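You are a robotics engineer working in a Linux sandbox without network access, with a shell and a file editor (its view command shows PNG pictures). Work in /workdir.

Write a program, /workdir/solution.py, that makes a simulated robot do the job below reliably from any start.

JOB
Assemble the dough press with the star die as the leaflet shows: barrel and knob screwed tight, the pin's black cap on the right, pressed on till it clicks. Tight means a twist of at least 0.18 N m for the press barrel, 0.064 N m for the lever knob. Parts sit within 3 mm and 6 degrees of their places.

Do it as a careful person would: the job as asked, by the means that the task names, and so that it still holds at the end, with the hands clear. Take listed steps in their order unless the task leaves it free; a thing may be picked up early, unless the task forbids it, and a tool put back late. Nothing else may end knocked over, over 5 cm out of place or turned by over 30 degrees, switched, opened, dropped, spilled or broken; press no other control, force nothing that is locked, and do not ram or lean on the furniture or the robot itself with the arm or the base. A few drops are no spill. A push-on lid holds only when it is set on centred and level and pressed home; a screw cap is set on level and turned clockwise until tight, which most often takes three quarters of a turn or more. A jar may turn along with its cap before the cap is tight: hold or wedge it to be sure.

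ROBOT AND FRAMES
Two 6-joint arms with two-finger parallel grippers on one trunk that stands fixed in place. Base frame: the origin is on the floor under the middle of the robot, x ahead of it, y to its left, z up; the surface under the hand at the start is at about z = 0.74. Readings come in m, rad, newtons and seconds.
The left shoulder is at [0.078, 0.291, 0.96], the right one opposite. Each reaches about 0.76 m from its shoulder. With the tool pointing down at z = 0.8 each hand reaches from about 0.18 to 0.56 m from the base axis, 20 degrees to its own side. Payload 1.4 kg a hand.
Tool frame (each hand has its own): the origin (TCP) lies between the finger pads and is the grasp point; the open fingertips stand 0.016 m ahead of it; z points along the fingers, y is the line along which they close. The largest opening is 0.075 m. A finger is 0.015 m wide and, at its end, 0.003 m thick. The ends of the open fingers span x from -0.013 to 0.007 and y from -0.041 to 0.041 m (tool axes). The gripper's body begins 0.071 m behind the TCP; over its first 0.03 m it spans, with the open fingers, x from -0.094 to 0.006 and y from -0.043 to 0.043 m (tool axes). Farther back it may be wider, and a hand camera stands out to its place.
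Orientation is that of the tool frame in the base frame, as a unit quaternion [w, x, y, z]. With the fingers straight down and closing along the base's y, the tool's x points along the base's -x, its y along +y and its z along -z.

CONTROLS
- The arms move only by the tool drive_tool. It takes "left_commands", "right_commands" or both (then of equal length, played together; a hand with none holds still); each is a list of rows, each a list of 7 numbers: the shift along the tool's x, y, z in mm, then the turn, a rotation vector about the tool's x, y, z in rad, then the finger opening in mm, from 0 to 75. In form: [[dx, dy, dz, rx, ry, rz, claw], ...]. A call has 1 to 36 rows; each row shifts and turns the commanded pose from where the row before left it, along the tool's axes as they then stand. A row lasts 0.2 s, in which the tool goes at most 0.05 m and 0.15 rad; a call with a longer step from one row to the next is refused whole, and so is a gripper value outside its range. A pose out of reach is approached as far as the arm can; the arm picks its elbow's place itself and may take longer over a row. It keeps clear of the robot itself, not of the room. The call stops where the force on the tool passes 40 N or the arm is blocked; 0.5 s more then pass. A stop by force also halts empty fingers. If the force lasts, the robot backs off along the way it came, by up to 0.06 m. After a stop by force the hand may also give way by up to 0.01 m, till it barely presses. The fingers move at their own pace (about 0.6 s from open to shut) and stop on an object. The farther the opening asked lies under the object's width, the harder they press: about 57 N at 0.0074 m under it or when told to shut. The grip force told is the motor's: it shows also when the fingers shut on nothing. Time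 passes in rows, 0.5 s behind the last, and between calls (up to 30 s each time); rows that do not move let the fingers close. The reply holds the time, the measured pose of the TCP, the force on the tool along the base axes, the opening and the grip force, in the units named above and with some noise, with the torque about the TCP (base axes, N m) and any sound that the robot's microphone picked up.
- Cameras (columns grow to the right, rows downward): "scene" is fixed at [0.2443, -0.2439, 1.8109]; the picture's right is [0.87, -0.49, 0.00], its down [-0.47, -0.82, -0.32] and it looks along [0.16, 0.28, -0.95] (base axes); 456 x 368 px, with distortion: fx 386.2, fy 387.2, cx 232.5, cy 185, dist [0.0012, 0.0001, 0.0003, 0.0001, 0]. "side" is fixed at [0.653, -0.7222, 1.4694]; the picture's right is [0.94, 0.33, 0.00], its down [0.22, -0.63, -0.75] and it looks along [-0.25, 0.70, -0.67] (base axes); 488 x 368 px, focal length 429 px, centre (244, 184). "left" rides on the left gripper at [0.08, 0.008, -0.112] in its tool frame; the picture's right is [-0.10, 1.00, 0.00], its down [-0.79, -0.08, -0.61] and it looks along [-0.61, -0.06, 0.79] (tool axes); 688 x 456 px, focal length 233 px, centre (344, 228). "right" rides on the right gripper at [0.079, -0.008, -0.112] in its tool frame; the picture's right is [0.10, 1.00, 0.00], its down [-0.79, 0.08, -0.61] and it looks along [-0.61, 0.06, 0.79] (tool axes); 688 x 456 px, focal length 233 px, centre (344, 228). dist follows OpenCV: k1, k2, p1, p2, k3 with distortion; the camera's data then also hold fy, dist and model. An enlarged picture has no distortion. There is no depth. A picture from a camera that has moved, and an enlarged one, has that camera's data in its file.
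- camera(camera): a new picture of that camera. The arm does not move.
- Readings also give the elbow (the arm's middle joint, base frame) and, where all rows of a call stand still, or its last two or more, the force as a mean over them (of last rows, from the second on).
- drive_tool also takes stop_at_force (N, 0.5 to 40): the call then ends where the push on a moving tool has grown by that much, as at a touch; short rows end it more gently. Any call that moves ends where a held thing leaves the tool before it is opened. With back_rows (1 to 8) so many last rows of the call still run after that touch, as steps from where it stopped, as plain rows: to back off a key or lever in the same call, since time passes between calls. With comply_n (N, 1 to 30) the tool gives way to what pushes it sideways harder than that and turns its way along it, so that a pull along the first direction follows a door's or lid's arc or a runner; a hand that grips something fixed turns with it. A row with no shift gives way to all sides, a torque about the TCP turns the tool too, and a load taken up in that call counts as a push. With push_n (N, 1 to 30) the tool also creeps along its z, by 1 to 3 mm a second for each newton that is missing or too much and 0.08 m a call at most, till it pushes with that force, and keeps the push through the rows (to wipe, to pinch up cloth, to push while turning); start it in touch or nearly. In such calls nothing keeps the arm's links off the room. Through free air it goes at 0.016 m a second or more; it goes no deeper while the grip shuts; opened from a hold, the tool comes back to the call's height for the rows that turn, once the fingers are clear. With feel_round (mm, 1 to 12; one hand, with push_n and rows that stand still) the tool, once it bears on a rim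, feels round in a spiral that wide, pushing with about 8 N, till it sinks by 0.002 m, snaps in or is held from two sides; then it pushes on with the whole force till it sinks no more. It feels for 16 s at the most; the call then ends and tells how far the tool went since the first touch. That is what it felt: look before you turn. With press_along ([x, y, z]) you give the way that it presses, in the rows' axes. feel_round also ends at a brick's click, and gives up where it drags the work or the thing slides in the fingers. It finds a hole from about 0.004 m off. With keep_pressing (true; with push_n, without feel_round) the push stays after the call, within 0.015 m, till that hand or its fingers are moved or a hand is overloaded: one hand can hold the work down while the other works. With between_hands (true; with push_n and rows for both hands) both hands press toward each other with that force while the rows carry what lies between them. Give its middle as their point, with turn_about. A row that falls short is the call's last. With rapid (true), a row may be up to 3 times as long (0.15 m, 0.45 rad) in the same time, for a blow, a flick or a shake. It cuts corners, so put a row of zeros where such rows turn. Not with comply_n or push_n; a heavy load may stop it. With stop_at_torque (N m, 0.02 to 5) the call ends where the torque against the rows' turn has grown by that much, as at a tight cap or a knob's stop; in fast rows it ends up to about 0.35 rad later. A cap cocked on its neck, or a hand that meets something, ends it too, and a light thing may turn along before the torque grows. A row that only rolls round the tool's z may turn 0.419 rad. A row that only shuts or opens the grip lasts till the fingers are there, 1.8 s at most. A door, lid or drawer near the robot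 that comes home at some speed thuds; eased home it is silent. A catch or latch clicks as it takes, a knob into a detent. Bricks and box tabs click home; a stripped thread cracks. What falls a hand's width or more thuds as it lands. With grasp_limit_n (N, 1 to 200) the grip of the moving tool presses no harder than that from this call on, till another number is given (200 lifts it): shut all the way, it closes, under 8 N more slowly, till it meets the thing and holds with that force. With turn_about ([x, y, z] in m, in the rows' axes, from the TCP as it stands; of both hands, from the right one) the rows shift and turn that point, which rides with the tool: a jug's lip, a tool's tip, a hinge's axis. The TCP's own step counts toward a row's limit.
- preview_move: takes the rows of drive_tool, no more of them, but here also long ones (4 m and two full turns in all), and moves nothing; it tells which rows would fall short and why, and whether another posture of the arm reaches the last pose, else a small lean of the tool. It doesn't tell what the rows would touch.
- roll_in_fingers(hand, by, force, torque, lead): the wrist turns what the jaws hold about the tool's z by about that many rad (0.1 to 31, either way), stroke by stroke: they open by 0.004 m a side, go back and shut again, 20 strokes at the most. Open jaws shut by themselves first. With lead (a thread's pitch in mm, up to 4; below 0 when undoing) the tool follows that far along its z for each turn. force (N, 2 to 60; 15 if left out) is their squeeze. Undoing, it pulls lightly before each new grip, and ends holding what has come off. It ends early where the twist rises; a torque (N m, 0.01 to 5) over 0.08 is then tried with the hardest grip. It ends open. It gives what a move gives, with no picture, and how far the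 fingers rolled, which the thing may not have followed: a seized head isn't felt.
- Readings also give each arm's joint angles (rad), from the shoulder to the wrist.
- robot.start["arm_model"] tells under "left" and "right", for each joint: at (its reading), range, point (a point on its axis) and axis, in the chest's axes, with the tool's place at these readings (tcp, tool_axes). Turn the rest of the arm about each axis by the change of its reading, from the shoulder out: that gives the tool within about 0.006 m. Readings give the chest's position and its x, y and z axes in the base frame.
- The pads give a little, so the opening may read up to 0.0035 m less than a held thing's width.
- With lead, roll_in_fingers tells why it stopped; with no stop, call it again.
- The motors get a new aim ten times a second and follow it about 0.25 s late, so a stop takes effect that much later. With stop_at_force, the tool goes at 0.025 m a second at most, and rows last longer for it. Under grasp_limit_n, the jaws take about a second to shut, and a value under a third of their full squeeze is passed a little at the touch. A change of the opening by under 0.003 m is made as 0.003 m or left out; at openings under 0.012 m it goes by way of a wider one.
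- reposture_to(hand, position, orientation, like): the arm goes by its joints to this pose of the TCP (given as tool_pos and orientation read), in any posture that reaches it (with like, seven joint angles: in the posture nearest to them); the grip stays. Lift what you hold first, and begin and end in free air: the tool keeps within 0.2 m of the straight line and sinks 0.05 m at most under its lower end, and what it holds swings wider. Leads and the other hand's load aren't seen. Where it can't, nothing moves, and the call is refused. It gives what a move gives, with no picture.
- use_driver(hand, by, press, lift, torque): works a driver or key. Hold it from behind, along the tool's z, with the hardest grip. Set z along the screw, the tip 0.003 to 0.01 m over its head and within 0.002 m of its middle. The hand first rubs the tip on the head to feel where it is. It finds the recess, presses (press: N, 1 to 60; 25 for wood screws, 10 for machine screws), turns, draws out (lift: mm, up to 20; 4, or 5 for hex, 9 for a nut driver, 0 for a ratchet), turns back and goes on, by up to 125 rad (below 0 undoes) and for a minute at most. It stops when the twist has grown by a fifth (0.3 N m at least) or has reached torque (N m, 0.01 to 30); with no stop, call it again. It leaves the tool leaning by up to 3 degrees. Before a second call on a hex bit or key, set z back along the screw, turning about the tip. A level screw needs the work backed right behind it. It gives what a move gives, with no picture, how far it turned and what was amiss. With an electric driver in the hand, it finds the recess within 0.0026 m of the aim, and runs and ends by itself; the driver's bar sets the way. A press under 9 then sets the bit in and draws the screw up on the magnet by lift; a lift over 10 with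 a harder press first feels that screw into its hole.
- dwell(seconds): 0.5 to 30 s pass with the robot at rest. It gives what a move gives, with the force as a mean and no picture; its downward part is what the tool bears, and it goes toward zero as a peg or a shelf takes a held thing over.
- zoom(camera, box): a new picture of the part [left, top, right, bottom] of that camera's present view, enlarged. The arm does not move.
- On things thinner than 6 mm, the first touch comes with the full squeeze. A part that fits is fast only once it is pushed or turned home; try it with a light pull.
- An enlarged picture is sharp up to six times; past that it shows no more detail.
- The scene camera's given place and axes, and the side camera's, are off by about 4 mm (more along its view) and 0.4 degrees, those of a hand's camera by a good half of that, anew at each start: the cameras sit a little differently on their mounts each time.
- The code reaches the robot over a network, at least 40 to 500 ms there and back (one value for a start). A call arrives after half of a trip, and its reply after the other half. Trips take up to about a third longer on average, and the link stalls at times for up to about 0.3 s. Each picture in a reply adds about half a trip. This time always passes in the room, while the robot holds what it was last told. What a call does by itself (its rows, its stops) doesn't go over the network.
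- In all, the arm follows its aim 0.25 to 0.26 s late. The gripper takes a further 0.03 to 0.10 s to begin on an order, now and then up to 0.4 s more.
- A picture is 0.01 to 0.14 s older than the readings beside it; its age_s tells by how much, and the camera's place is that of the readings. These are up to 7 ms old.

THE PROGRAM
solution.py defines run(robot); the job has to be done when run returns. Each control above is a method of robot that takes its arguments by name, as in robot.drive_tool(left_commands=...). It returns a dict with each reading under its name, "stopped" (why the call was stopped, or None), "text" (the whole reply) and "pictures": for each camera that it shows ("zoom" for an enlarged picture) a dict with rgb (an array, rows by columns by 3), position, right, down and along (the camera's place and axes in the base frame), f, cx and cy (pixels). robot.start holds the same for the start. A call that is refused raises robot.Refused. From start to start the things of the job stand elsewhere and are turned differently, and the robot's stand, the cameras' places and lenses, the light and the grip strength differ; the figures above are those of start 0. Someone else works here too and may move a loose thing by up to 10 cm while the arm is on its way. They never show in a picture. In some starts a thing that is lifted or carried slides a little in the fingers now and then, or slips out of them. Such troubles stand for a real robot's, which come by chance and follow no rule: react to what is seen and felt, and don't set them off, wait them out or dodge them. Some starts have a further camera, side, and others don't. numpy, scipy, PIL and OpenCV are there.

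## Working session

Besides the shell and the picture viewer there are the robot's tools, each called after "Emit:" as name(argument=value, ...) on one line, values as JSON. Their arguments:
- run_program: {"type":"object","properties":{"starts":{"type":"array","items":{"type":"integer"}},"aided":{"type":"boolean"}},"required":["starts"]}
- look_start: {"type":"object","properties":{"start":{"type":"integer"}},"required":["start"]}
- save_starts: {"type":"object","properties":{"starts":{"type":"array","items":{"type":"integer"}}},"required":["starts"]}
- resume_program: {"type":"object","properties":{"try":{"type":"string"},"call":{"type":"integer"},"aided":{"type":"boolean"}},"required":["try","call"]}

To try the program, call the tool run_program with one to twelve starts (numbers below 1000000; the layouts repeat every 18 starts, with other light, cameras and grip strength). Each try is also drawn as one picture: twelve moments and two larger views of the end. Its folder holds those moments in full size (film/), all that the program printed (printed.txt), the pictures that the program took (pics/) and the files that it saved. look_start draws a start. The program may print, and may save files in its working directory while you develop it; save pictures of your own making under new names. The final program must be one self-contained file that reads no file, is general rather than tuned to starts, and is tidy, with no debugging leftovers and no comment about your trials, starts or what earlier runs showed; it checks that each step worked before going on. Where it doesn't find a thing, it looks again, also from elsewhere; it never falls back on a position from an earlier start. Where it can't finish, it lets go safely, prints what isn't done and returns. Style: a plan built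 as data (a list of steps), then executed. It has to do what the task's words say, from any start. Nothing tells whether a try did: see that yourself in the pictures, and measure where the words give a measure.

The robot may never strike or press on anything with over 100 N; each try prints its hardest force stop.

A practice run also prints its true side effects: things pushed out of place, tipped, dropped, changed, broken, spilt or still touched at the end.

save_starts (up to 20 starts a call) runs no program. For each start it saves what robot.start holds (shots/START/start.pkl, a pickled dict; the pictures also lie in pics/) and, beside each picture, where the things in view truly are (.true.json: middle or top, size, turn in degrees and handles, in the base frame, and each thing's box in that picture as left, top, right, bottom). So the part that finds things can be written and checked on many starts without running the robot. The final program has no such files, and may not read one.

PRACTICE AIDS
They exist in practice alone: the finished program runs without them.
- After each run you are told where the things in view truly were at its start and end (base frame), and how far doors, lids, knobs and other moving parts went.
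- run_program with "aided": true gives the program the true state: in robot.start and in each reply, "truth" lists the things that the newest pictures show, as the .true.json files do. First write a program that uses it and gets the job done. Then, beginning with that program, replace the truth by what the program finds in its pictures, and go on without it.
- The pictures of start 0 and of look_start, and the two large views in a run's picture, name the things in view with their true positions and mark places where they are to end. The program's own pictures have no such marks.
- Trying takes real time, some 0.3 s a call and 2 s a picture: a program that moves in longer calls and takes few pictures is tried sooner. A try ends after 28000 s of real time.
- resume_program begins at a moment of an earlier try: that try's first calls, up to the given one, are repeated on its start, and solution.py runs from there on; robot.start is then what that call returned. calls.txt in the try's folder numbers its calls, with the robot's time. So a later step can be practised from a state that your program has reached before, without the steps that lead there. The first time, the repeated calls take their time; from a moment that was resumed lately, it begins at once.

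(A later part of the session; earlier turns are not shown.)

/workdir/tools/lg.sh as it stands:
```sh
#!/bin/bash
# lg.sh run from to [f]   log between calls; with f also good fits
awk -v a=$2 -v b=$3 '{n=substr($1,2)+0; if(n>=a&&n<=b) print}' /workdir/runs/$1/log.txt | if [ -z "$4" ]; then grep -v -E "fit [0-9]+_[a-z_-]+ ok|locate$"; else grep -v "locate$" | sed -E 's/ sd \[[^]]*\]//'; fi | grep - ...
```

View /workdir/runs/033_start0/film.png

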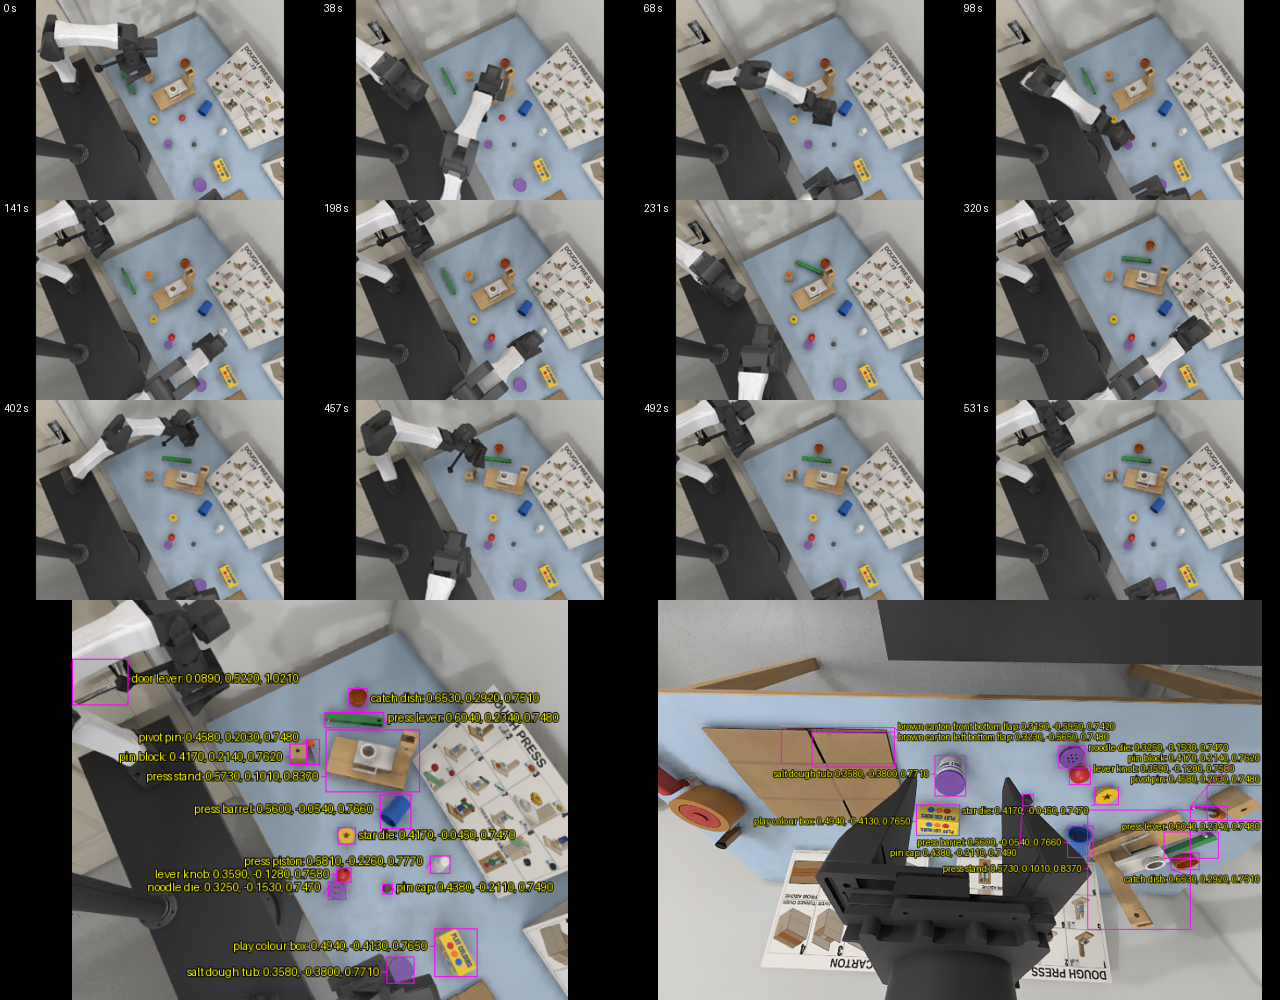

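```bash
cd /workdir; awk '$1>=44 && $1<=80' runs/033_start0/moves.txt | cut -c1-130; tools/lg.sh 033_start0 44 78 | cut -c1-250; echo; tools/lg.sh 033_start7 150 200 | cut -c1-250;  awk '$1>=165 && $1<=200' runs/033_start7/moves.txt | cut -c1-130
```

```text
44 {} left n3 claw 54 pos [447.2 -80.2 775.1] F [-0.8  2.1 -0.3] T [0.02 0.01 0.  ] gap 54.0 grip 0.1
45 {} left n3 claw 54 pos [452.2 -83.3 780.2] F [ 0.   0.  -0.2] T [ 0.02  0.02 -0.03] gap 54.0 grip 0.1
46 {} left n4 claw 54 pos [446.5 -79.7 773.1] F [-0.1  1.1  0.2] T [-0.03 -0.02  0.03] gap 54.0 grip 0.0
48 {} left n4 claw 54 pos [449.9 -85.8 778.9] F [-0.7  0.6 -1.1] T [-0.01 -0.02 -0.02] gap 54.0 grip 0.0
49 {} left n4 claw 54 pos [447.7 -83.6 776.7] F [ 0.7 -0.9 -0.3] T [ 0.01 -0.05 -0.01] gap 54.0 grip 0.2
51 {'grasp_limit_n': 30.0} left n1 claw 0 pos [447.9 -83.4 776.9] F [ 1.3 -0.7 -0.1] T [-0.05  0.02 -0.03] gap 32.8 grip 28.0
52 {} left n5 claw 0 pos [444.9 -79.2 814.8] F [-0.4  0.  -0.3] T [ 0.   -0.04  0.02] gap 32.8 grip 28.0
54 {} left n11 claw 47 pos [424.9  19.9 951.1] F [-0.3  0.4 -1.3] T [ 0.    0.01 -0.03] gap 46.6 grip 0.1
55 {} left n3 claw 47 pos [424.8  19.5 950.6] F [-0.4  0.4 -0.2] T [-0.01 -0.03  0.  ] gap 46.6 grip 0.1
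56 {} left n1 claw 54 pos [424.8  19.5 950.7] F [-0.4  0.3  0.7] T [ 0.01 -0.02  0.01] gap 53.8 grip 0.1
57 {} right n3 claw 75 pos [ 248.7 -344.8 1019.9] F [-0.5  0.7 -1.1] T [ 0.03 -0.04  0.02] gap 75.0 grip 0.0
59 {} left n16 claw 54 pos [ 113.4  179.  1010.9] F [1.8 0.2 0.9] T [-0.01 -0.03  0.02] gap 53.8 grip 0.1
60 {} right n12 claw 75 pos [ 155.3 -195.  1017.2] F [1.3 0.2 0.5] T [ 0.   -0.04 -0.01] gap 75.0 grip 0.1
65 {} right n12 claw 75 pos [ 240.8 -363.9 1012.4] F [ 0.3 -0.3  0.7] T [-0.01  0.01 -0.01] gap 75.0 grip 0.0
66 {} left n13 claw 54 pos [ 320.8 -102.1  824.7] F [-0.8  2.3  0.9] T [-0.01  0.02  0.03] gap 53.8 grip 0.1
68 {} left n14 claw 54 pos [ 292.8 -137.3  862.5] F [ 0.4 -0.1 -0.3] T [ 0.    0.02 -0.06] gap 53.8 grip 0.1
70 {} left n17 claw 54 pos [ 225.1  335.2 1009.6] F [ 0.7 -0.2  0. ] T [ 0.04 -0.03  0.03] gap 53.8 grip 0.0
71 {} right n11 claw 75 pos [ 375.5 -197.4  824. ] F [ 0.3 -0.5  1. ] T [-0.01  0.02 -0.03] gap 75.0 grip 0.0
73 {} right n12 claw 75 pos [ 363.3 -125.4  849.8] F [-0.8 -1.1  0.1] T [ 0.04  0.02 -0.01] gap 75.0 grip 0.0
75 {} right n12 claw 75 pos [ 243.3 -363.6 1016.1] F [0.7 0.  1.2] T [-0.01 -0.01  0.  ] gap 75.0 grip 0.2
78 {} right n12 claw 48 pos [ 461.4 -273.7  804.7] F [0.5 0.3 0.9] T [-0.03  0.05  0.03] gap 48.1 grip 0.1
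80 {} right n8 claw 48 pos [ 460.5 -282.4  766.3] F [-0.5 -0.3  0.4] T [ 0.03  0.03 -0.02] gap 48.1 grip 0.1
[53 73s] pick <knob left hold 3 mark 0.71 rest None> 
[54 76s] TRUE-MOVE noodle die 4 mm to [325. -153. 747.] tilt 0
[54 76s] INJECTED DROP knob at [434. 36. 942.]
[54 76s] TROUBLE dropped go<travel<approach<fetch<drop_test
[62 89s] survey .. 
[62 89s] PRINT DROPPED knob ([0.359, -0.128, 0.758], 140.0, 141) found
[75 117s] true stand [488. 72. -90.] believed [492.38 75.07 -89.71]
[75 117s] STEP 5 drop cap cpu 6
[77 117s] plan_haul cap .. -> <cap right hold 5 mark 0.69 rest None> 

[151 205s] true stand [449. 115. -101.] believed [462.39 111.87 -101.31]
[151 205s] STEP 7 drop piston cpu 13
[152 205s] plan_haul piston .. -> <piston left hold 4 mark 0.75 rest None> 
[162 220s] pick <piston left hold 4 mark 0.75 rest None> 
[163 223s] INJECTED DROP piston at [457. 99. 974.]
[163 223s] TROUBLE dropped go<travel<approach<fetch<drop_test
[164 224s] TRUE-MOVE press piston 6 mm to [419. 22. 757.] tilt 90
[179 234s] survey .. 
[179 234s] PRINT DROPPED piston ([0.419, 0.022, 0.757], 164.0, 90) found
[192 249s] PRINT trouble with 'drop piston': row 1 steps farther than a row can; nothing moved
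[197 256s] survey .. 
[197 256s] STEP 7 drop piston cpu 15
[198 256s] plan_haul piston .. -> <piston left hold 8 mark 0.56 rest None> 
165 {} left n1 claw 50 pos [443.6 103.2 971.8] F [-0.7  0.1 -0.1] T [ 0.01  0.   -0.02] gap 49.5 grip 0.1
166 {} right n3 claw 48 pos [ 243.6 -335.9 1033. ] F [-0.9  0.  -1.5] T [0.   0.   0.01] gap 48.0 grip 0.0
168 {} left n12 claw 50 pos [ 114.4  179.9 1009.8] F [0.3 0.  0.9] T [-0.03  0.02 -0.02] gap 49.5 grip 0.0
169 {} right n12 claw 48 pos [ 117.8 -178.1 1017.9] F [ 0.3 -0.7  0.9] T [-0.01  0.01 -0.01] gap 48.0 grip 0.1
182 {} right n13 claw 48 pos [ 117.3 -178.1 1017.7] F [1.  0.  0.6] T [-0.01  0.    0.  ] gap 48.0 grip 0.1
183 {} left n11 claw 50 pos [354.1  30.6 845.2] F [ 0.4  0.  -0.1] T [ 0.02  0.03 -0.04] gap 49.5 grip 0.1
185 {} left n10 claw 50 pos [414.9  62.8 861.9] F [-1.7  2.3 -1.3] T [ 0.   -0.02  0.03] gap 49.5 grip 0.2
187 {} left n15 claw 50 pos [ 227.2  336.9 1009.8] F [0.3 0.  0.5] T [ 0.   -0.04 -0.01] gap 49.5 grip 0.0
188 {} right n21 claw 48 pos [  79.7 -164.1 1017. ] F [0.6 1.6 0.3] T [ 0.06 -0.02  0.02] gap 48.0 grip 0.1
190 {} right n23 claw 48 pos [  79.  -164.3 1017.1] F [1.4 0.7 0.4] T [ 0.05 -0.05  0.  ] gap 48.0 grip 0.1
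193 {} left n3 claw 50 pos [ 226.4  336.5 1009.4] F [1.  0.4 0.8] T [-0.04  0.04 -0.03] gap 49.5 grip 0.2
194 {} right n11 claw 48 pos [   5.  -117.5 1002.1] F [ 0.2 -0.3 -1.9] T [ 0.02 -0.06  0.03] gap 48.0 grip 0.1
195 {} left n13 claw 50 pos [ 112.9  180.6 1009.3] F [ 0.2 -0.2  0.5] T [-0.05  0.02 -0.05] gap 49.5 grip 0.0
196 {} right n7 claw 48 pos [   4.9 -117.3 1002.2] F [ 0.4 -0.8 -0.8] T [ 0.03 -0.01  0.04] gap 48.0 grip 0.1
199 {} left n14 claw 50 pos [401.8  -0.7 807.4] F [-0.5  0.8 -0.4] T [0.02 0.05 0.01] gap 49.5 grip 0.1
```

```bash
cd /workdir; grep " right " runs/033_start0/moves.txt | head -16 | cut -c1-110; echo; grep " right " runs/033_start7/moves.txt | head -42 | cut -c1-110; sed -n 178,192p runs/033_start7/calls.txt; grep -c . runs/033_start7/log.txt; grep "text:" runs/033_start*/log.txt | cut -d: -f3- | sort | uniq -c | sort -rn | head
```

```text
2 {} right n13 claw 75 pos [ 110.3 -181.5 1010.6] F [ 1.1  0.4 -0.4] T [ 0.03 -0.01  0.02] gap 75.0 grip 0.1
31 {} right n14 claw 75 pos [445.7  25.8 893.6] F [-1.7 -1.1  1.2] T [ 0.    0.05 -0.07] gap 75.0 grip 0.1
33 {} right n11 claw 75 pos [444.2 -90.1 914.6] F [1.  0.3 0.2] T [-0.04  0.08 -0.06] gap 75.0 grip 0.0
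35 {} right n19 claw 75 pos [346.8  75.7 915.6] F [ 0.8 -3.5 -0.5] T [ 0.   -0.02  0.04] gap 75.0 grip 0.0
39 {} right n15 claw 75 pos [ 237.5 -340.3 1016.9] F [ 0.9 -0.5  0.5] T [-0.03  0.01 -0.01] gap 75.0 grip 0.0
57 {} right n3 claw 75 pos [ 248.7 -344.8 1019.9] F [-0.5  0.7 -1.1] T [ 0.03 -0.04  0.02] gap 75.0 grip 0.0
60 {} right n12 claw 75 pos [ 155.3 -195.  1017.2] F [1.3 0.2 0.5] T [ 0.   -0.04 -0.01] gap 75.0 grip 0.1
65 {} right n12 claw 75 pos [ 240.8 -363.9 1012.4] F [ 0.3 -0.3  0.7] T [-0.01  0.01 -0.01] gap 75.0 grip 0.0
71 {} right n11 claw 75 pos [ 375.5 -197.4  824. ] F [ 0.3 -0.5  1. ] T [-0.01  0.02 -0.03] gap 75.0 grip 0.0
73 {} right n12 claw 75 pos [ 363.3 -125.4  849.8] F [-0.8 -1.1  0.1] T [ 0.04  0.02 -0.01] gap 75.0 grip 0.0
75 {} right n12 claw 75 pos [ 243.3 -363.6 1016.1] F [0.7 0.  1.2] T [-0.01 -0.01  0.  ] gap 75.0 grip 0.2
78 {} right n12 claw 48 pos [ 461.4 -273.7  804.7] F [0.5 0.3 0.9] T [-0.03  0.05  0.03] gap 48.1 grip 0.1
80 {} right n8 claw 48 pos [ 460.5 -282.4  766.3] F [-0.5 -0.3  0.4] T [ 0.03  0.03 -0.02] gap 48.1 grip 0.1
81 {} right n29 claw 48 pos [ 456.2 -265.8  761.1] F [ 1.1 -0.2 -0.5] T [-0.02 -0.02  0.  ] gap 48.1 grip 0.1
82 {} right n23 claw 48 pos [ 459.4 -263.7  765.9] F [0.2 0.6 0.6] T [-0.01 -0.03  0.  ] gap 48.1 grip 0.1
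83 {} right n23 claw 48 pos [ 458.6 -258.9  766.7] F [ 1.7  0.1 -0.1] T [-0.03  0.    0.01] gap 48.1 grip 0.0

2 {} right n13 claw 75 pos [ 108.8 -181.4 1009.4] F [0.5 0.2 0.9] T [-0.01  0.   -0.03] gap 74.9 grip 0.0
35 {} right n14 claw 75 pos [452.6  28.  880.5] F [-1.6 -0.2  0.9] T [-0.03  0.01  0.01] gap 74.9 grip 0.0
37 {} right n8 claw 75 pos [380.1 119.6 915.3] F [-1.3 -3.9 -1. ] T [0.04 0.05 0.01] gap 74.9 grip 0.1
39 {} right n15 claw 75 pos [504.  -19.2 920.7] F [-4.6 -0.8 -1.3] T [-0.07  0.   -0.02] gap 74.9 grip 0.0
42 {} right n15 claw 75 pos [ 222.1 -334.9 1010.8] F [1.2 0.6 1.1] T [ 0.03 -0.03  0.02] gap 74.9 grip 0.0
71 {} right n3 claw 75 pos [ 220.6 -335.4 1009.6] F [0.6 0.1 0.2] T [ 0.01 -0.02  0.01] gap 74.9 grip 0.1
74 {} right n13 claw 75 pos [ 112.2 -181.7 1010.7] F [ 0.4  1.1 -0.3] T [0.02 0.01 0.03] gap 74.9 grip 0.1
79 {} right n14 claw 48 pos [438.7 -16.1 815.9] F [-1.5 -1.3 -0.6] T [-0.04  0.   -0.02] gap 48.0 grip 0.0
81 {} right n4 claw 48 pos [436.6 -16.3 782.8] F [ 0.5 -0.6  0.9] T [0.03 0.04 0.  ] gap 48.0 grip 0.0
82 {} right n7 claw 48 pos [434.7 -16.7 767.8] F [ 0.  -0.3  1.8] T [ 0.03 -0.02 -0.01] gap 48.0 grip 0.0
83 {} right n4 claw 48 pos [436.8 -17.6 767.9] F [-1.2 -1.1  1. ] T [0.05 0.01 0.  ] gap 48.0 grip 0.1
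84 {} right n3 claw 48 pos [440.5 -13.3 771.8] F [ 1.4 -0.1 -0.5] T [-0.02  0.05 -0.02] gap 48.0 grip 0.1
85 {} right n4 claw 48 pos [435.  -15.9 768.3] F [ 0.3 -0.2  0.6] T [0.02 0.01 0.01] gap 48.0 grip 0.0
87 {'grasp_limit_n': 60.0} right n1 claw 0 pos [435.5 -16.7 768.5] F [ 0.7 -0.2 -0.1] T [-0.03  0.02  0.03] ga
88 {} right n5 claw 0 pos [435.5 -17.  811.6] F [ 1.8  0.8 -0.5] T [ 0.01 -0.03  0.02] gap 21.1 grip 53.1
90 {} right n9 claw 35 pos [477.4  36.7 827. ] F [-1.4  0.1  1.2] T [-0.02 -0.01  0.02] gap 34.7 grip 0.0
92 {} right n3 claw 35 pos [477.   37.  827.8] F [-0.1 -0.3 -0.3] T [-0.01 -0.04 -0.01] gap 34.7 grip 0.1
93 {} right n1 claw 48 pos [477.2  36.7 828. ] F [-1.2 -0.2  0.3] T [0.   0.   0.01] gap 48.0 grip 0.1
95 {} right n15 claw 48 pos [ 111.7 -176.7 1011.7] F [0.5 1.3 0.9] T [ 0.01  0.02 -0.03] gap 48.0 grip 0.1
102 {} right n13 claw 48 pos [ 225.2 -334.6 1009.5] F [ 1.1  0.6 -0.1] T [-0.05  0.01 -0.07] gap 48.0 grip 0.1
108 {} right n14 claw 48 pos [427.2 -11.  844. ] F [-0.9 -0.3  0.9] T [-0.06 -0.02 -0.03] gap 48.0 grip 0.1
110 {} right n9 claw 48 pos [377.8  44.8 815.1] F [1.8 0.3 0.4] T [-0.07  0.04  0.03] gap 48.0 grip 0.0
112 {} right n16 claw 48 pos [ 226.9 -334.5 1011.9] F [0.6 1.  0.5] T [-0.02 -0.01  0.01] gap 48.0 grip 0.1
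134 {} right n3 claw 48 pos [ 228.1 -334.7 1012.8] F [-1.6 -0.4 -1.4] T [-0.02 -0.02  0.  ] gap 48.0 grip 0.1
137 {} right n13 claw 48 pos [ 111.4 -177.8 1013.2] F [-0.1  1.1  0.4] T [0.01 0.01 0.  ] gap 48.0 grip 0.2
147 {} right n17 claw 48 pos [342.  274.5 824.2] F [-1.5 -2.8  0.2] T [-0.02  0.    0.04] gap 48.0 grip 0.1
149 {} right n12 claw 48 pos [319.2 306.8 824.4] F [-0.5 -2.7  0.7] T [ 0.03 -0.01 -0.02] gap 48.0 grip 0.1
151 {} right n25 claw 48 pos [ 236.1 -335.4 1023.5] F [1.1 0.4 0.9] T [-0.03 -0.01  0.01] gap 48.0 grip 0.0
166 {} right n3 claw 48 pos [ 243.6 -335.9 1033. ] F [-0.9  0.  -1.5] T [0.   0.   0.01] gap 48.0 grip 0.0
169 {} right n12 claw 48 pos [ 117.8 -178.1 1017.9] F [ 0.3 -0.7  0.9] T [-0.01  0.01 -0.01] gap 48.0 grip 0.1
182 {} right n13 claw 48 pos [ 117.3 -178.1 1017.7] F [1.  0.  0.6] T [-0.01  0.    0.  ] gap 48.0 grip 0.1
188 {} right n21 claw 48 pos [  79.7 -164.1 1017. ] F [0.6 1.6 0.3] T [ 0.06 -0.02  0.02] gap 48.0 grip 0.1
190 {} right n23 claw 48 pos [  79.  -164.3 1017.1] F [1.4 0.7 0.4] T [ 0.05 -0.05  0.  ] gap 48.0 grip 0.1
194 {} right n11 claw 48 pos [   5.  -117.5 1002.1] F [ 0.2 -0.3 -1.9] T [ 0.02 -0.06  0.03] gap 48.0 grip 0.1
196 {} right n7 claw 48 pos [   4.9 -117.3 1002.2] F [ 0.4 -0.8 -0.8] T [ 0.03 -0.01  0.04] gap 48.0 grip 0.1
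210 {} right n3 claw 48 pos [   4.3 -116.1 1002.7] F [ 0.6 -0.8 -0.5] T [ 0.03 -0.02  0.04] gap 48.0 grip 0.0
213 {} right n6 claw 48 pos [ 110.7 -181.6 1012.5] F [-0.5  0.4 -0.2] T [ 0.    0.05 -0.01] gap 48.0 grip 0.1
226 {} right n13 claw 48 pos [ 223.9 -339.  1011.2] F [-0.2  1.5 -0.6] T [-0.02  0.    0.03] gap 48.0 grip 0.1
232 {} right n14 claw 48 pos [412.1 -41.  820.8] F [-1.4 -1.4  1. ] T [ 0.02  0.05 -0.03] gap 48.0 grip 0.1
234 {} right n11 claw 48 pos [ 465.8 -122.9  828.5] F [-2.2 -0.4  0.5] T [-0.02  0.    0.01] gap 48.0 grip 0.1
236 {} right n15 claw 48 pos [ 224.6 -340.3 1014.9] F [0.7 0.5 1.1] T [ 0.06  0.   -0.02] gap 48.0 grip 0.1
251 {} right n3 claw 48 pos [ 222.7 -342.7 1014.8] F [-0.8 -0.1 -0.1] T [ 0.05 -0.06 -0.01] gap 48.0 grip 0.0
178 235.9 s zoom
179 236.1 s zoom
180 236.3 s camera
181 236.4 s zoom
182 237.4 s drive_tool
183 240.2 s drive_tool
184 240.3 s zoom
185 243.0 s drive_tool
186 243.1 s zoom
187 246.8 s drive_tool
188 248.0 s drive_tool
189 248.1 s zoom
190 249.0 s drive_tool
191 249.1 s zoom
192 250.4 s drive_tool
225
     12  heard: thud
      1  the right wrist leant on something, up to 6 N
      1  the right forearm leant on something, up to 5 N
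      1  the right forearm leant on something, up to 4 N
      1  heard: thud, thud
```

```bash
cd /workdir; wc -l src/*; ls runs | tail -20; cat src/f_arms.py
```

```text
   116 src/a_head.py
    52 src/b_kin.py
   172 src/c_shapes.py
   142 src/d_parts.py
   258 src/e_vision.py
   205 src/f_arms.py
   256 src/g_cell.py
   234 src/h_survey.py
   188 src/i_grips.py
   160 src/j_handle.py
   205 src/k_stand.py
   464 src/l_steps.py
    93 src/m_plan.py
  2545 total
029_start6
029_start7
030_start0
030_start2
030_start5
030_start7
031_start1
031_start3
031_start6
031_start8
032_start10
032_start11
032_start8
032_start9
033_start0
033_start11
033_start2
033_start5
033_start7
033_start9


# ---------------------------------------------------------------- where the hands truly are

def root(covariance):
    """Rows whose sum, each taken a normally distributed number of times, has this covariance."""
    return np.linalg.cholesky(covariance).T


def spread(shifts, turns_in_degrees):
    return np.diag(np.r_[np.broadcast_to(shifts, 3), np.broadcast_to(turns_in_degrees, 3) * DEG] ** 2)


class Calibration:
    """A Kalman filter for what the readings miss, fed by views of the stand.

    For each arm it holds the joints' offsets and gains, the foot's place and the camera's mount; then the stand's place.
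    """
    ARM_SPREAD = np.r_[np.array([1, 1, 1, 2.5, 2, 2.5]) * DEG, [0.012] * 6, 7, 7, 3, 2.2, 2.2, 2.2, [0.25 * DEG] * 3]
    TYPICAL_JOINTS = np.array([0, 0.7, -0.2, 0.8, 0, 0])
    SLICES = {"left": slice(0, 21), "right": slice(21, 42)}

    def __init__(self):
        self.state, self.learned = np.zeros(45), False
        self.covariance = np.diag(np.r_[self.ARM_SPREAD, self.ARM_SPREAD, 0, 0, 0] ** 2)

    def frames(self, hand, joints, state=None):
        own = (self.state if state is None else state)[self.SLICES[hand]]
        true_joints = joints + own[:6] + own[6:12] * (joints - self.TYPICAL_JOINTS)
        return [shift(*own[12:15]) @ frame for frame in joint_frames(hand, true_joints)]

    def joints(self, hand, tool):
        """What the joints read when the tool truly is at this pose."""
        own = self.state[self.SLICES[hand]]
        return (joints_for(hand, shift(*-own[12:15]) @ tool) - own[:6] + own[6:12] * self.TYPICAL_JOINTS) / (1 + own[6:12])

    def camera(self, arm, state=None):
        own = (self.state if state is None else state)[self.SLICES[arm.hand]]
        return self.frames(arm.hand, arm.joints, state)[-1] @ arm.mount @ step_pose(own[15:21])

    def set_stand(self, at, doubt):
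        self.state[42:] = at[0, 3], at[1, 3], yaw_of(at)
        self.covariance[42:], self.covariance[:, 42:] = 0, 0
        self.doubt_stand(doubt)

    def doubt_stand(self, doubt):
        self.covariance[42:, 42:] += np.diag([doubt, doubt, doubt / 100]) ** 2

    def stand(self, state=None):
        return on_table(*(self.state if state is None else state)[42:])

    def rates(self, sight):
        """How a pose in a camera's frame, given as a function of the state, changes with the state."""
        base = sight(self.state)
        return np.array([step_between(base, sight(self.state + step)) for step in 1e-4 * np.eye(45)]).T * 1e4

    def doubt(self, sight):
        rates = self.rates(sight)
        return rates @ self.covariance @ rates.T + spread(0.7, 0.2)

    def learn(self, sight, seen, doubt, remaining):
        """Takes in a seen pose, whose covariance was doubt before the fit and is remaining after it."""
        rates, before = self.rates(sight), self.state
        gain = self.covariance @ rates.T @ np.linalg.inv(doubt)
        for _ in range(3):
            self.state = before + gain @ (step_between(sight(self.state), seen) + rates @ (self.state - before))
        self.covariance, self.learned = self.covariance - gain @ (doubt - remaining) @ gain.T, True


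# ---------------------------------------------------------------- the arms

OPEN = 75.0
STIFFNESS = np.array([80, 80, 80, 10, 10, 10])


class Lag:
    """How far each joint rests behind its aim: a bias, and the trail of its friction against its last motion."""

    def __init__(self):
        self.state = np.c_[np.zeros(6), [0.005, 0.012, 0.009, 0.008, 0.006, 0.006]]
        self.covariance = np.tile(np.diag([0.008, 0.003]) ** 2, (6, 1, 1))

    def at(self, signs):
        return self.state[:, 0] + signs * self.state[:, 1]

    def doubt_bias(self):
        self.covariance[:, 0, 0] += 0.015 ** 2

    def learn(self, signs, moved, lags):
        surprises = lags - self.at(signs)
        for j in np.flatnonzero((signs * moved > 0.002) | (signs * surprises > 0.004)):
            rates, doubt = np.array([1, signs[j]]), self.covariance[j] + np.eye(2) * 0.001 ** 2
            variance = rates @ doubt @ rates + 0.0035 ** 2
            gain = doubt @ rates / variance
            self.state[j] += gain * np.clip(surprises[j], -2.5 * variance ** 0.5, 2.5 * variance ** 0.5)
            self.covariance[j] = doubt - np.outer(gain, rates @ doubt)


class Arm:
    """An arm's readings and the joint angles it was last told (aim).

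    It may carry a part, by one of that part's holds; load is its body in the tool frame.
    To get free of the work, it spreads its fingers to opening and goes straight to exit.
    """

    def __init__(self, hand, start, calibration):
        self.hand, self.calibration, self.lag = hand, calibration, Lag()
        self.read(start)
        self.aim, self.claw, self.opening, self.exit = self.joints, OPEN, OPEN, None
        self.part, self.hold, self.load = None, None, None
        self.mount = invert(tool_at(hand, self.joints)) @ View(start["pictures"][hand]).at

    def read(self, reply):
        side = SIDES[self.hand]
        joints = (np.delete(reply[self.hand + "_joint angles"], 2) - np.pi / 2 * np.array([0, 0, 1, 0, 1, 0])) * [-side, 1, 1, 1, side, -side]
        place = tool_at(self.hand, joints)[:3, 3]
        rates = jacobian(self.hand, joints, place)[:3]
        self.joints = joints + np.linalg.pinv(rates) @ (reply[self.hand + "_tool_pos"] - place / 1000)
        self.gap = 1000 * reply[self.hand + "_finger_gap"]
        self.force, self.torque = np.array(reply[self.hand + "_force"]), np.array(reply[self.hand + "_torque"])

    @property
    def tool(self):
        return self.calibration.frames(self.hand, self.joints)[-1]

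    @property
    def engaged(self):
        return self.exit is not None

    @property
    def tip(self):
        """The point of the held part that goes in first, in the tool frame."""
        return carry(self.load.at, (0, 72 if self.part == "lever" else 0, 0))

    def joints_for(self, tool):
        return self.calibration.joints(self.hand, tool)

    def balls(self, joints, gap=None, load=None):
        """For a stack of postures, the balls that cover the arm, its hand and a load."""
        frames = self.calibration.frames(self.hand, np.atleast_2d(joints))
        carried = hand_balls(max(self.gap, self.claw) if gap is None else gap)
        carried = carried if load is None else np.r_[carried, load.balls()]
        return np.concatenate([carry_balls(frames[-1], carried), link_balls(frames)], 1)

    def gaps(self, balls):
        """The free space between each ball and this arm."""
        own = self.balls(self.joints, load=self.load)[0]
        own = np.r_[own[own[:, 3] > 5], own[own[:, 3] <= 5][::5] + [0, 0, 0, 5]]
        out, reach = np.full(len(balls), ROOMY), balls[:, 3:] + 50 + ROOMY
        near = np.flatnonzero(((balls[:, :3] > own[:, :3].min(0) - reach) & (balls[:, :3] < own[:, :3].max(0) + reach)).all(1))
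        if len(near):
            out[near] = np.minimum((cdist(balls[near, :3], own[:, :3]) - own[:, 3]).min(1) - balls[near, 3], ROOMY)
        return out

    def line(self, tool, pace=10.0, about=(0, 0, 0)):
        """Postures, one a row, that take a point of the tool straight to its place at that pose, pace mm a row."""
        a, b = self.tool @ shift(*about), tool @ shift(*about)
        step = step_between(a, b)
        count = int(max(np.linalg.norm(step[:3]), 250 * np.linalg.norm(step[3:])) / pace) + 1
        return self.joints_for(np.array([a @ step_pose(step * (i + 1) / count) for i in range(count)]) @ invert(shift(*about)))

    def lead(self, path, knock=0.0):
        """Aims that make the joints follow a path in spite of friction, and the way in which each turns last.

        Slight knocks keep slow joints from sticking.
        """
        path = np.r_[[self.joints], path]
        signs = np.sign(np.diff(path, axis=0)) * (np.ptp(path, axis=0) > 0.002)
        signs = np.r_[signs[:1], signs]
        aims = path + self.lag.at(signs)
        if knock:
            aims = np.r_[aims + knock * signs * (-1) ** np.arange(len(aims))[::-1, None], aims[-1:]]
        return aims, signs[-1]

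    def strain(self, joints, force, about=(0, 0, 0), torque=(0, 0, 0)):
        """How far the aim has to lie beyond a posture for a point of the tool to exert a force (base axes)."""
        rates = jacobian(self.hand, joints, carry(tool_at(self.hand, joints), about))
        return rates.T @ np.r_[force, torque] / STIFFNESS

    def paced(self, aims):
        """The aims, with more between them where a step is too long for a row."""
        aims = np.r_[[self.aim], aims]
        counts = (row_lengths(self.hand, aims) / 47).astype(int) + 1
        return np.concatenate([np.linspace(a, b, count + 1)[1:] for a, b, count in zip(aims, aims[1:], counts)])

    def rows(self, aims):
        tools = tool_at(self.hand, np.r_[[self.aim], aims])
        return [[*map(float, step_between(a, b)), float(self.claw)] for a, b in zip(tools, tools[1:])]


def row_lengths(hand, postures):
    """The tool's steps between postures in mm, with turns counted as the robot limits them."""
    tools = tool_at(hand, postures)
    steps = np.array([step_between(a, b) for a, b in zip(tools, tools[1:])])
    return np.maximum(np.linalg.norm(steps[:, :3], axis=1), 333 * np.linalg.norm(steps[:, 3:], axis=1))


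def eased(hand, postures, pace):
    """Postures, one a row, that lead through the given ones with a soft start and stop, at most pace mm a row."""
    fine = np.concatenate([postures[:1]] + [np.linspace(a, b, 13)[1:] for a, b in zip(postures, postures[1:])])
    way = np.r_[0, np.cumsum(row_lengths(hand, fine) + 1e-6)]
    speeds = np.ones(int(way[-1] / pace) + 2)
    speeds[[0, -1]] = 0.5
    marks = np.cumsum(speeds) / speeds.sum() * way[-1]
    return np.stack([np.interp(marks, way, column) for column in fine.T], 1)
```

```bash
cd /workdir; cat src/g_cell.py
```

```text
# ---------------------------------------------------------------- moving and looking

PARKED = {hand: shift(225, 335 * side, 1010) @ down(0, 5 * DEG) for hand, side in SIDES.items()}


class Cell:
    """The robot and what it knows of the things before it."""

    def __init__(self, robot):
        self.robot, self.calibration = robot, Calibration()
        self.arms = {hand: Arm(hand, robot.start, self.calibration) for hand in SIDES}
        self.table_colours = {name: View(picture).table for name, picture in robot.start["pictures"].items()}
        self.loose, self.mounted, self.doubted, self.lost_stand = {}, {}, set(), True
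        self.backdrop, self.clutter, self.reserved, self.inland = Backdrop(), [], [], np.zeros(GRID.shape[:2])
        self.random, self.troubles, self.heard = np.random.default_rng(0), 0, ""

    @property
    def stand(self):
        return self.calibration.stand()

    def other(self, arm):
        return next(other for other in self.arms.values() if other is not arm)

    def holder(self, name):
        return next((arm for arm in self.arms.values() if arm.part == name), None)

    def knows(self, name):
        if name == "stand":
            return not self.lost_stand
        return name in self.loose or name in self.mounted or self.holder(name) is not None

    def bodies(self, without=()):
        """The parts that no hand holds. Loose ones are known in the base frame, mounted ones in the stand's."""
        poses = {"stand": self.stand, **self.loose, **{name: self.stand @ at for name, at in self.mounted.items()}}
        return [Body(SHAPES[name], at) for name, at in poses.items() if name not in without and not self.holder(name)]

    def clearance(self, arm, joints, gap=None, load=None, without=(), later=False):
        """For each posture, the free space to the things around and that to the table; later, an idle arm has made way."""
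        balls = arm.balls(joints, gap, load)
        flat = balls.reshape(-1, 4)
        other = self.other(arm)
        things = self.bodies(without) + self.clutter + [self.backdrop, ROOM] + [other] * (other.engaged or not later)
        gaps = np.min([thing.gaps(flat) for thing in things], 0).reshape(balls.shape[:2])
        return gaps.min(1), (balls[..., 2] - balls[..., 3]).min(1) - TABLE_Z

    # ------------------------------------------------------------ moves

    def drive(self, aims, **options):
        """Plays aims for one arm or both, a row each; returns why it was stopped, if it was."""
        if not all(np.isfinite(path).all() and joint_room(path).min() > -0.15 for path in aims.values()):
            raise Trouble("a move leads out of reach")
        aims = {arm: arm.paced(path) for arm, path in aims.items()}
        count = max(map(len, aims.values()))
        aims = {arm: np.r_[path, np.repeat(path[-1:], count - len(path), 0)] for arm, path in aims.items()}
        for first in range(0, count, 36):
            pieces = {arm: path[first:first + 36] for arm, path in aims.items()}
            reply = self.robot.drive_tool(**{arm.hand + "_commands": arm.rows(piece) for arm, piece in pieces.items()}, **options)
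            self.take_in(reply)
            for arm, piece in pieces.items():
                arm.aim = piece[-1]
                if reply["stopped"]:
                    arm.aim = arm.joints
                    arm.lag.doubt_bias()
            if reply["stopped"]:
                return reply["stopped"]
        return None

    def take_in(self, reply):
        self.heard += reply["text"]
        for arm in self.arms.values():
            if arm.hand + "_tool_pos" in reply:
                arm.read(reply)

    def move(self, arm, path, knock=0.0, free=False):
        """Follows postures; a slow move through free air also tells how the joints lag."""
        before, (aims, signs) = arm.joints, arm.lead(path, knock)
        stopped = self.drive({arm: aims})
        if stopped:
            raise Trouble(f"the {arm.hand} arm was stopped: {stopped}")
        if free:
            arm.lag.learn(signs, arm.joints - before, arm.aim - arm.joints)

    def glide(self, arm, tool, pace=3.0, about=(0, 0, 0), free=True):
        self.move(arm, arm.line(tool, pace, about), 0.004, free)

    def settle(self, arm, tool, within=1.5, about=(0, 0, 8)):
        """Goes straight to a pose in free air until a point of the tool is near enough; returns how far off it is."""
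        def off():
            return np.linalg.norm((carry(arm.tool, about) - carry(tool, about)) * [1, 1, 0.7])

        if off() > 20:
            self.move(arm, arm.line(blend(arm.tool, tool, 1 - 9 / off()), 12, about), free=True)
        for _ in range(4):
            self.glide(arm, tool, about=about)
            if off() < within:
                break
        return off()

    def relax(self, arm):
        """Takes the strain out of an arm."""
        self.drive({arm: np.linspace(arm.aim, arm.joints + arm.lag.at(0), 4)[1:]})

    def set_claw(self, arm, claw, **options):
        arm.claw = claw
        self.drive({arm: np.array([arm.aim])}, **options)

    def is_free(self, arm, postures, ends):
        """Whether a path keeps its distance, which may be less near its ends."""
        path = np.r_[postures[:1], eased(arm.hand, postures, 14.0)]
        if joint_room(path).min() < min(0.02, joint_room(postures[[0, -1]]).min() - 1e-6):
            return False
        way = 14.0 * np.arange(len(path))
        need = np.minimum(np.minimum(ends[0] + 0.1 * way, ends[1] + 0.1 * way[::-1]) - 3, 16)
        return all((np.minimum(*self.clearance(arm, path[i::4], load=arm.load)) >= need[i::4]).all()
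                   for i in range(min(4, len(path))))

    def retreats(self, arm, posture, count):
        """Random postures that lie back along the fingers and up from a given one."""
        tool = self.calibration.frames(arm.hand, posture)[-1]
        return arm.joints_for(np.array([shift(z=up) @ tool @ shift(z=-back) for up, back in self.random.uniform(0, 90, (count, 2))]))

    def route(self, arm, start, goal):
        """Postures to pass through on a free way between two postures, or None."""
        ends = np.minimum(*self.clearance(arm, np.array([start, goal]), load=arm.load))
        if self.is_free(arm, np.array([start, goal]), ends):
            return np.array([start, goal])
        for count, size, retreat in ((1, 0.12, 0), (2, 0.12, 0), (0, 0, 1), (1, 0.3, 0), (1, 0.2, 1), (2, 0.25, 0), (2, 0.4, 1)):
            shares = np.sort(self.random.uniform(-0.1, 1.1, (150, count, 1)), 1).clip(0, 1)
            vias = start + shares * (goal - start) + size * (self.random.normal(size=(150, count, 6)) - [0, 0.8, 0, 0.6, 0, 0])
            if retreat:
                vias = np.concatenate([self.retreats(arm, start, 150)[:, None], vias, self.retreats(arm, goal, 150)[:, None]], 1)
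            routes = sorted((np.r_[[start], via, [goal]] for via in vias if joint_room(via).min() > 0.05),
                            key=lambda postures: np.linalg.norm(np.diff(postures, axis=0) * [2, 2, 1.5, 1, 1, 0.7], axis=1).sum())
            for postures in routes[:70]:
                if (np.minimum(*self.clearance(arm, postures[1:-1], load=arm.load)).min() > 14
                        and self.is_free(arm, postures, ends)):
                    return postures
        return None

    def go(self, arm, goal):
        """Moves by the joints along a free way, which may lead through the arm's parking place."""
        arm.exit = None
        for stops in ([arm.joints, goal], [arm.joints, joints_for(arm.hand, PARKED[arm.hand]), goal]):
            routes = [self.route(arm, a, b) for a, b in zip(stops, stops[1:])]
            if all(route is not None for route in routes):
                return self.move(arm, np.concatenate([eased(arm.hand, route, 38.0) for route in routes]))
        raise Trouble(f"no free way for the {arm.hand} arm")

    def travel(self, arm, tool):
        if joint_room(arm.joints_for(tool)) < 0:
            raise Trouble("a place is out of reach")
        self.go(arm, arm.joints_for(tool))

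    def rest(self, arm, reading):
        """Takes an arm out of the way, to where its tool reads about this pose."""
        if np.linalg.norm((tool_at(arm.hand, arm.joints) - reading)[:3, 3]) > 30:
            self.go(arm, joints_for(arm.hand, reading))

    # ------------------------------------------------------------ looks

    def picture(self, camera, whole=None, points=None, most=3.0):
        """A new view from a camera; given its whole view and some points, enlarged on these."""
        if points is not None:
            pixels = whole.pixels(points)
            low, high = np.clip(pixels.min(0), 0, whole.size), np.clip(pixels.max(0), 0, whole.size)
            size = whole.size * max(((high - low) / whole.size).max(), 1 / most)
            if size[0] < 0.85 * whole.size[0]:
                corner = np.clip((low + high - size) / 2, 0, whole.size - size)
                box = [int(v) for v in (*corner, *(corner + size))]
                return View(self.robot.zoom(camera=camera, box=box)["pictures"]["zoom"], self.table_colours[camera])
        return View(self.robot.camera(camera=camera)["pictures"][camera], self.table_colours[camera])

    def blank_view(self, arm):
        view = View(self.robot.start["pictures"][arm.hand], self.table_colours[arm.hand])
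        view.at = self.calibration.camera(arm)
        return view

    def look(self, arm, bodies=None, margin=12.0, most=3.0):
        """A view from a hand's camera, enlarged on some bodies."""
        view = self.picture(arm.hand, self.blank_view(arm), bodies and around(bodies, margin), most)
        view.at = self.calibration.camera(arm)
        return view

    def hiding(self, without):
        """All that may hide a part from a camera."""
        hands = [Body(hand_shapes(arm.gap), arm.tool) for arm in self.arms.values()]
        loads = [Body(arm.load.shapes, arm.tool @ arm.load.at) for arm in self.arms.values() if arm.load and arm.part not in without]
        return self.bodies(without) + hands + loads

    def sight(self, arm, view, shapes, place, own_doubt, without, least=0.0):
        """Fits shapes whose pose is a function of the calibration's state, and learns from it. Returns the pose or None."""
        def relative(state):
            return invert(self.calibration.camera(arm, state)) @ place(state)

        view.at = self.calibration.camera(arm)
        doubt = self.calibration.doubt(relative) + own_doubt
        fit = Fit([view], Body(shapes, place(self.calibration.state)), root(doubt), self.hiding(without))
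        if not fit.good or fit.support < least:
            return None
        seen = invert(view.at) @ fit.at
        self.calibration.learn(relative, seen, doubt, fit.remaining)
        view.at = self.calibration.camera(arm)
        return view.at @ seen

    def see_stand(self, arm, view=None):
        """The stand's pose as a hand's camera sees it."""
        for doubt in (0, 4):
            self.calibration.doubt_stand(doubt)
            view = view or self.look(arm, [Body(SHAPES["stand"], self.stand)], 12 + 3 * doubt)
            seen = self.sight(arm, view, SHAPES["stand"], self.calibration.stand, spread(0.3, 0.2), ["stand"], 0.55)
            if seen is not None:
                return seen
            view = None
        self.lost_stand = True
        raise Trouble("the stand is not where it was")

    def see_loose(self, arm, name):
        """Measures where a loose thing rests, as this hand sees it."""
        at = self.loose[name]
        body = showing(name, at)
        middle = on_table(*body.corners().mean(0)[:2])
        for doubt in (5.0, 13.0):
            modes = freedom((doubt, doubt, 0), (0, 0, doubt), invert(at) @ middle)
            seen = self.sight(arm, self.look(arm, [body], 2.5 * doubt + 6), body.shapes, lambda state: at, modes.T @ modes, [name])
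            if seen is not None:
                moved = seen @ invert(at) @ middle
                self.loose[name] = on_table(*moved[:2, 3], yaw_of(moved)) @ invert(middle) @ at
                return self.loose[name]
        del self.loose[name]
        raise Trouble(f"the {name} is not where it was")

    def see_mounted(self, arm, name, stand, view=None, looser=0.0):
        """Measures how a part sits on the stand, as just seen by this hand; False if it is not seen there."""
        body, (shifts, tilts) = Body(SHAPES[name], stand @ self.mounted[name]), PLAY[name]
        view = view or self.look(arm, [body], 10 + 3 * looser)
        hinge = invert(SEATS[name]) @ shift(*PIVOT) if name == "lever" else None
        fit = Fit([view], body, freedom(np.add(shifts, looser), np.add(tilts, 1.5 * looser), hinge), self.hiding([name]))
        if fit.good:
            self.mounted[name] = invert(stand) @ fit.at
        return fit.good

    def see_load(self, arm):
        """Measures how the held part sits in the fingers; False if it is not seen there."""
        body, best = Body(arm.load.shapes, arm.tool @ arm.load.at), None
        for doubt in (1.0, 3.0, 7.0):
            view = self.look(arm, [body], 6 * doubt + 4, 5.0)
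            modes = freedom((min(2 * doubt, 8), 1.5, min(2 * doubt, 8)), (0.7, 2 * doubt, 0.7), invert(arm.load.at))
            fit = Fit([view], body, modes, self.hiding([arm.part]))
            best = fit if fit.likely and (best is None or fit.support > best.support + 0.05) else best
            if best and best.support > 0.6 and (doubt > 1 or np.abs(best.amounts).max() < 2):
                break
        if best:
            arm.load.at = invert(arm.tool) @ best.at
        return best is not None
```

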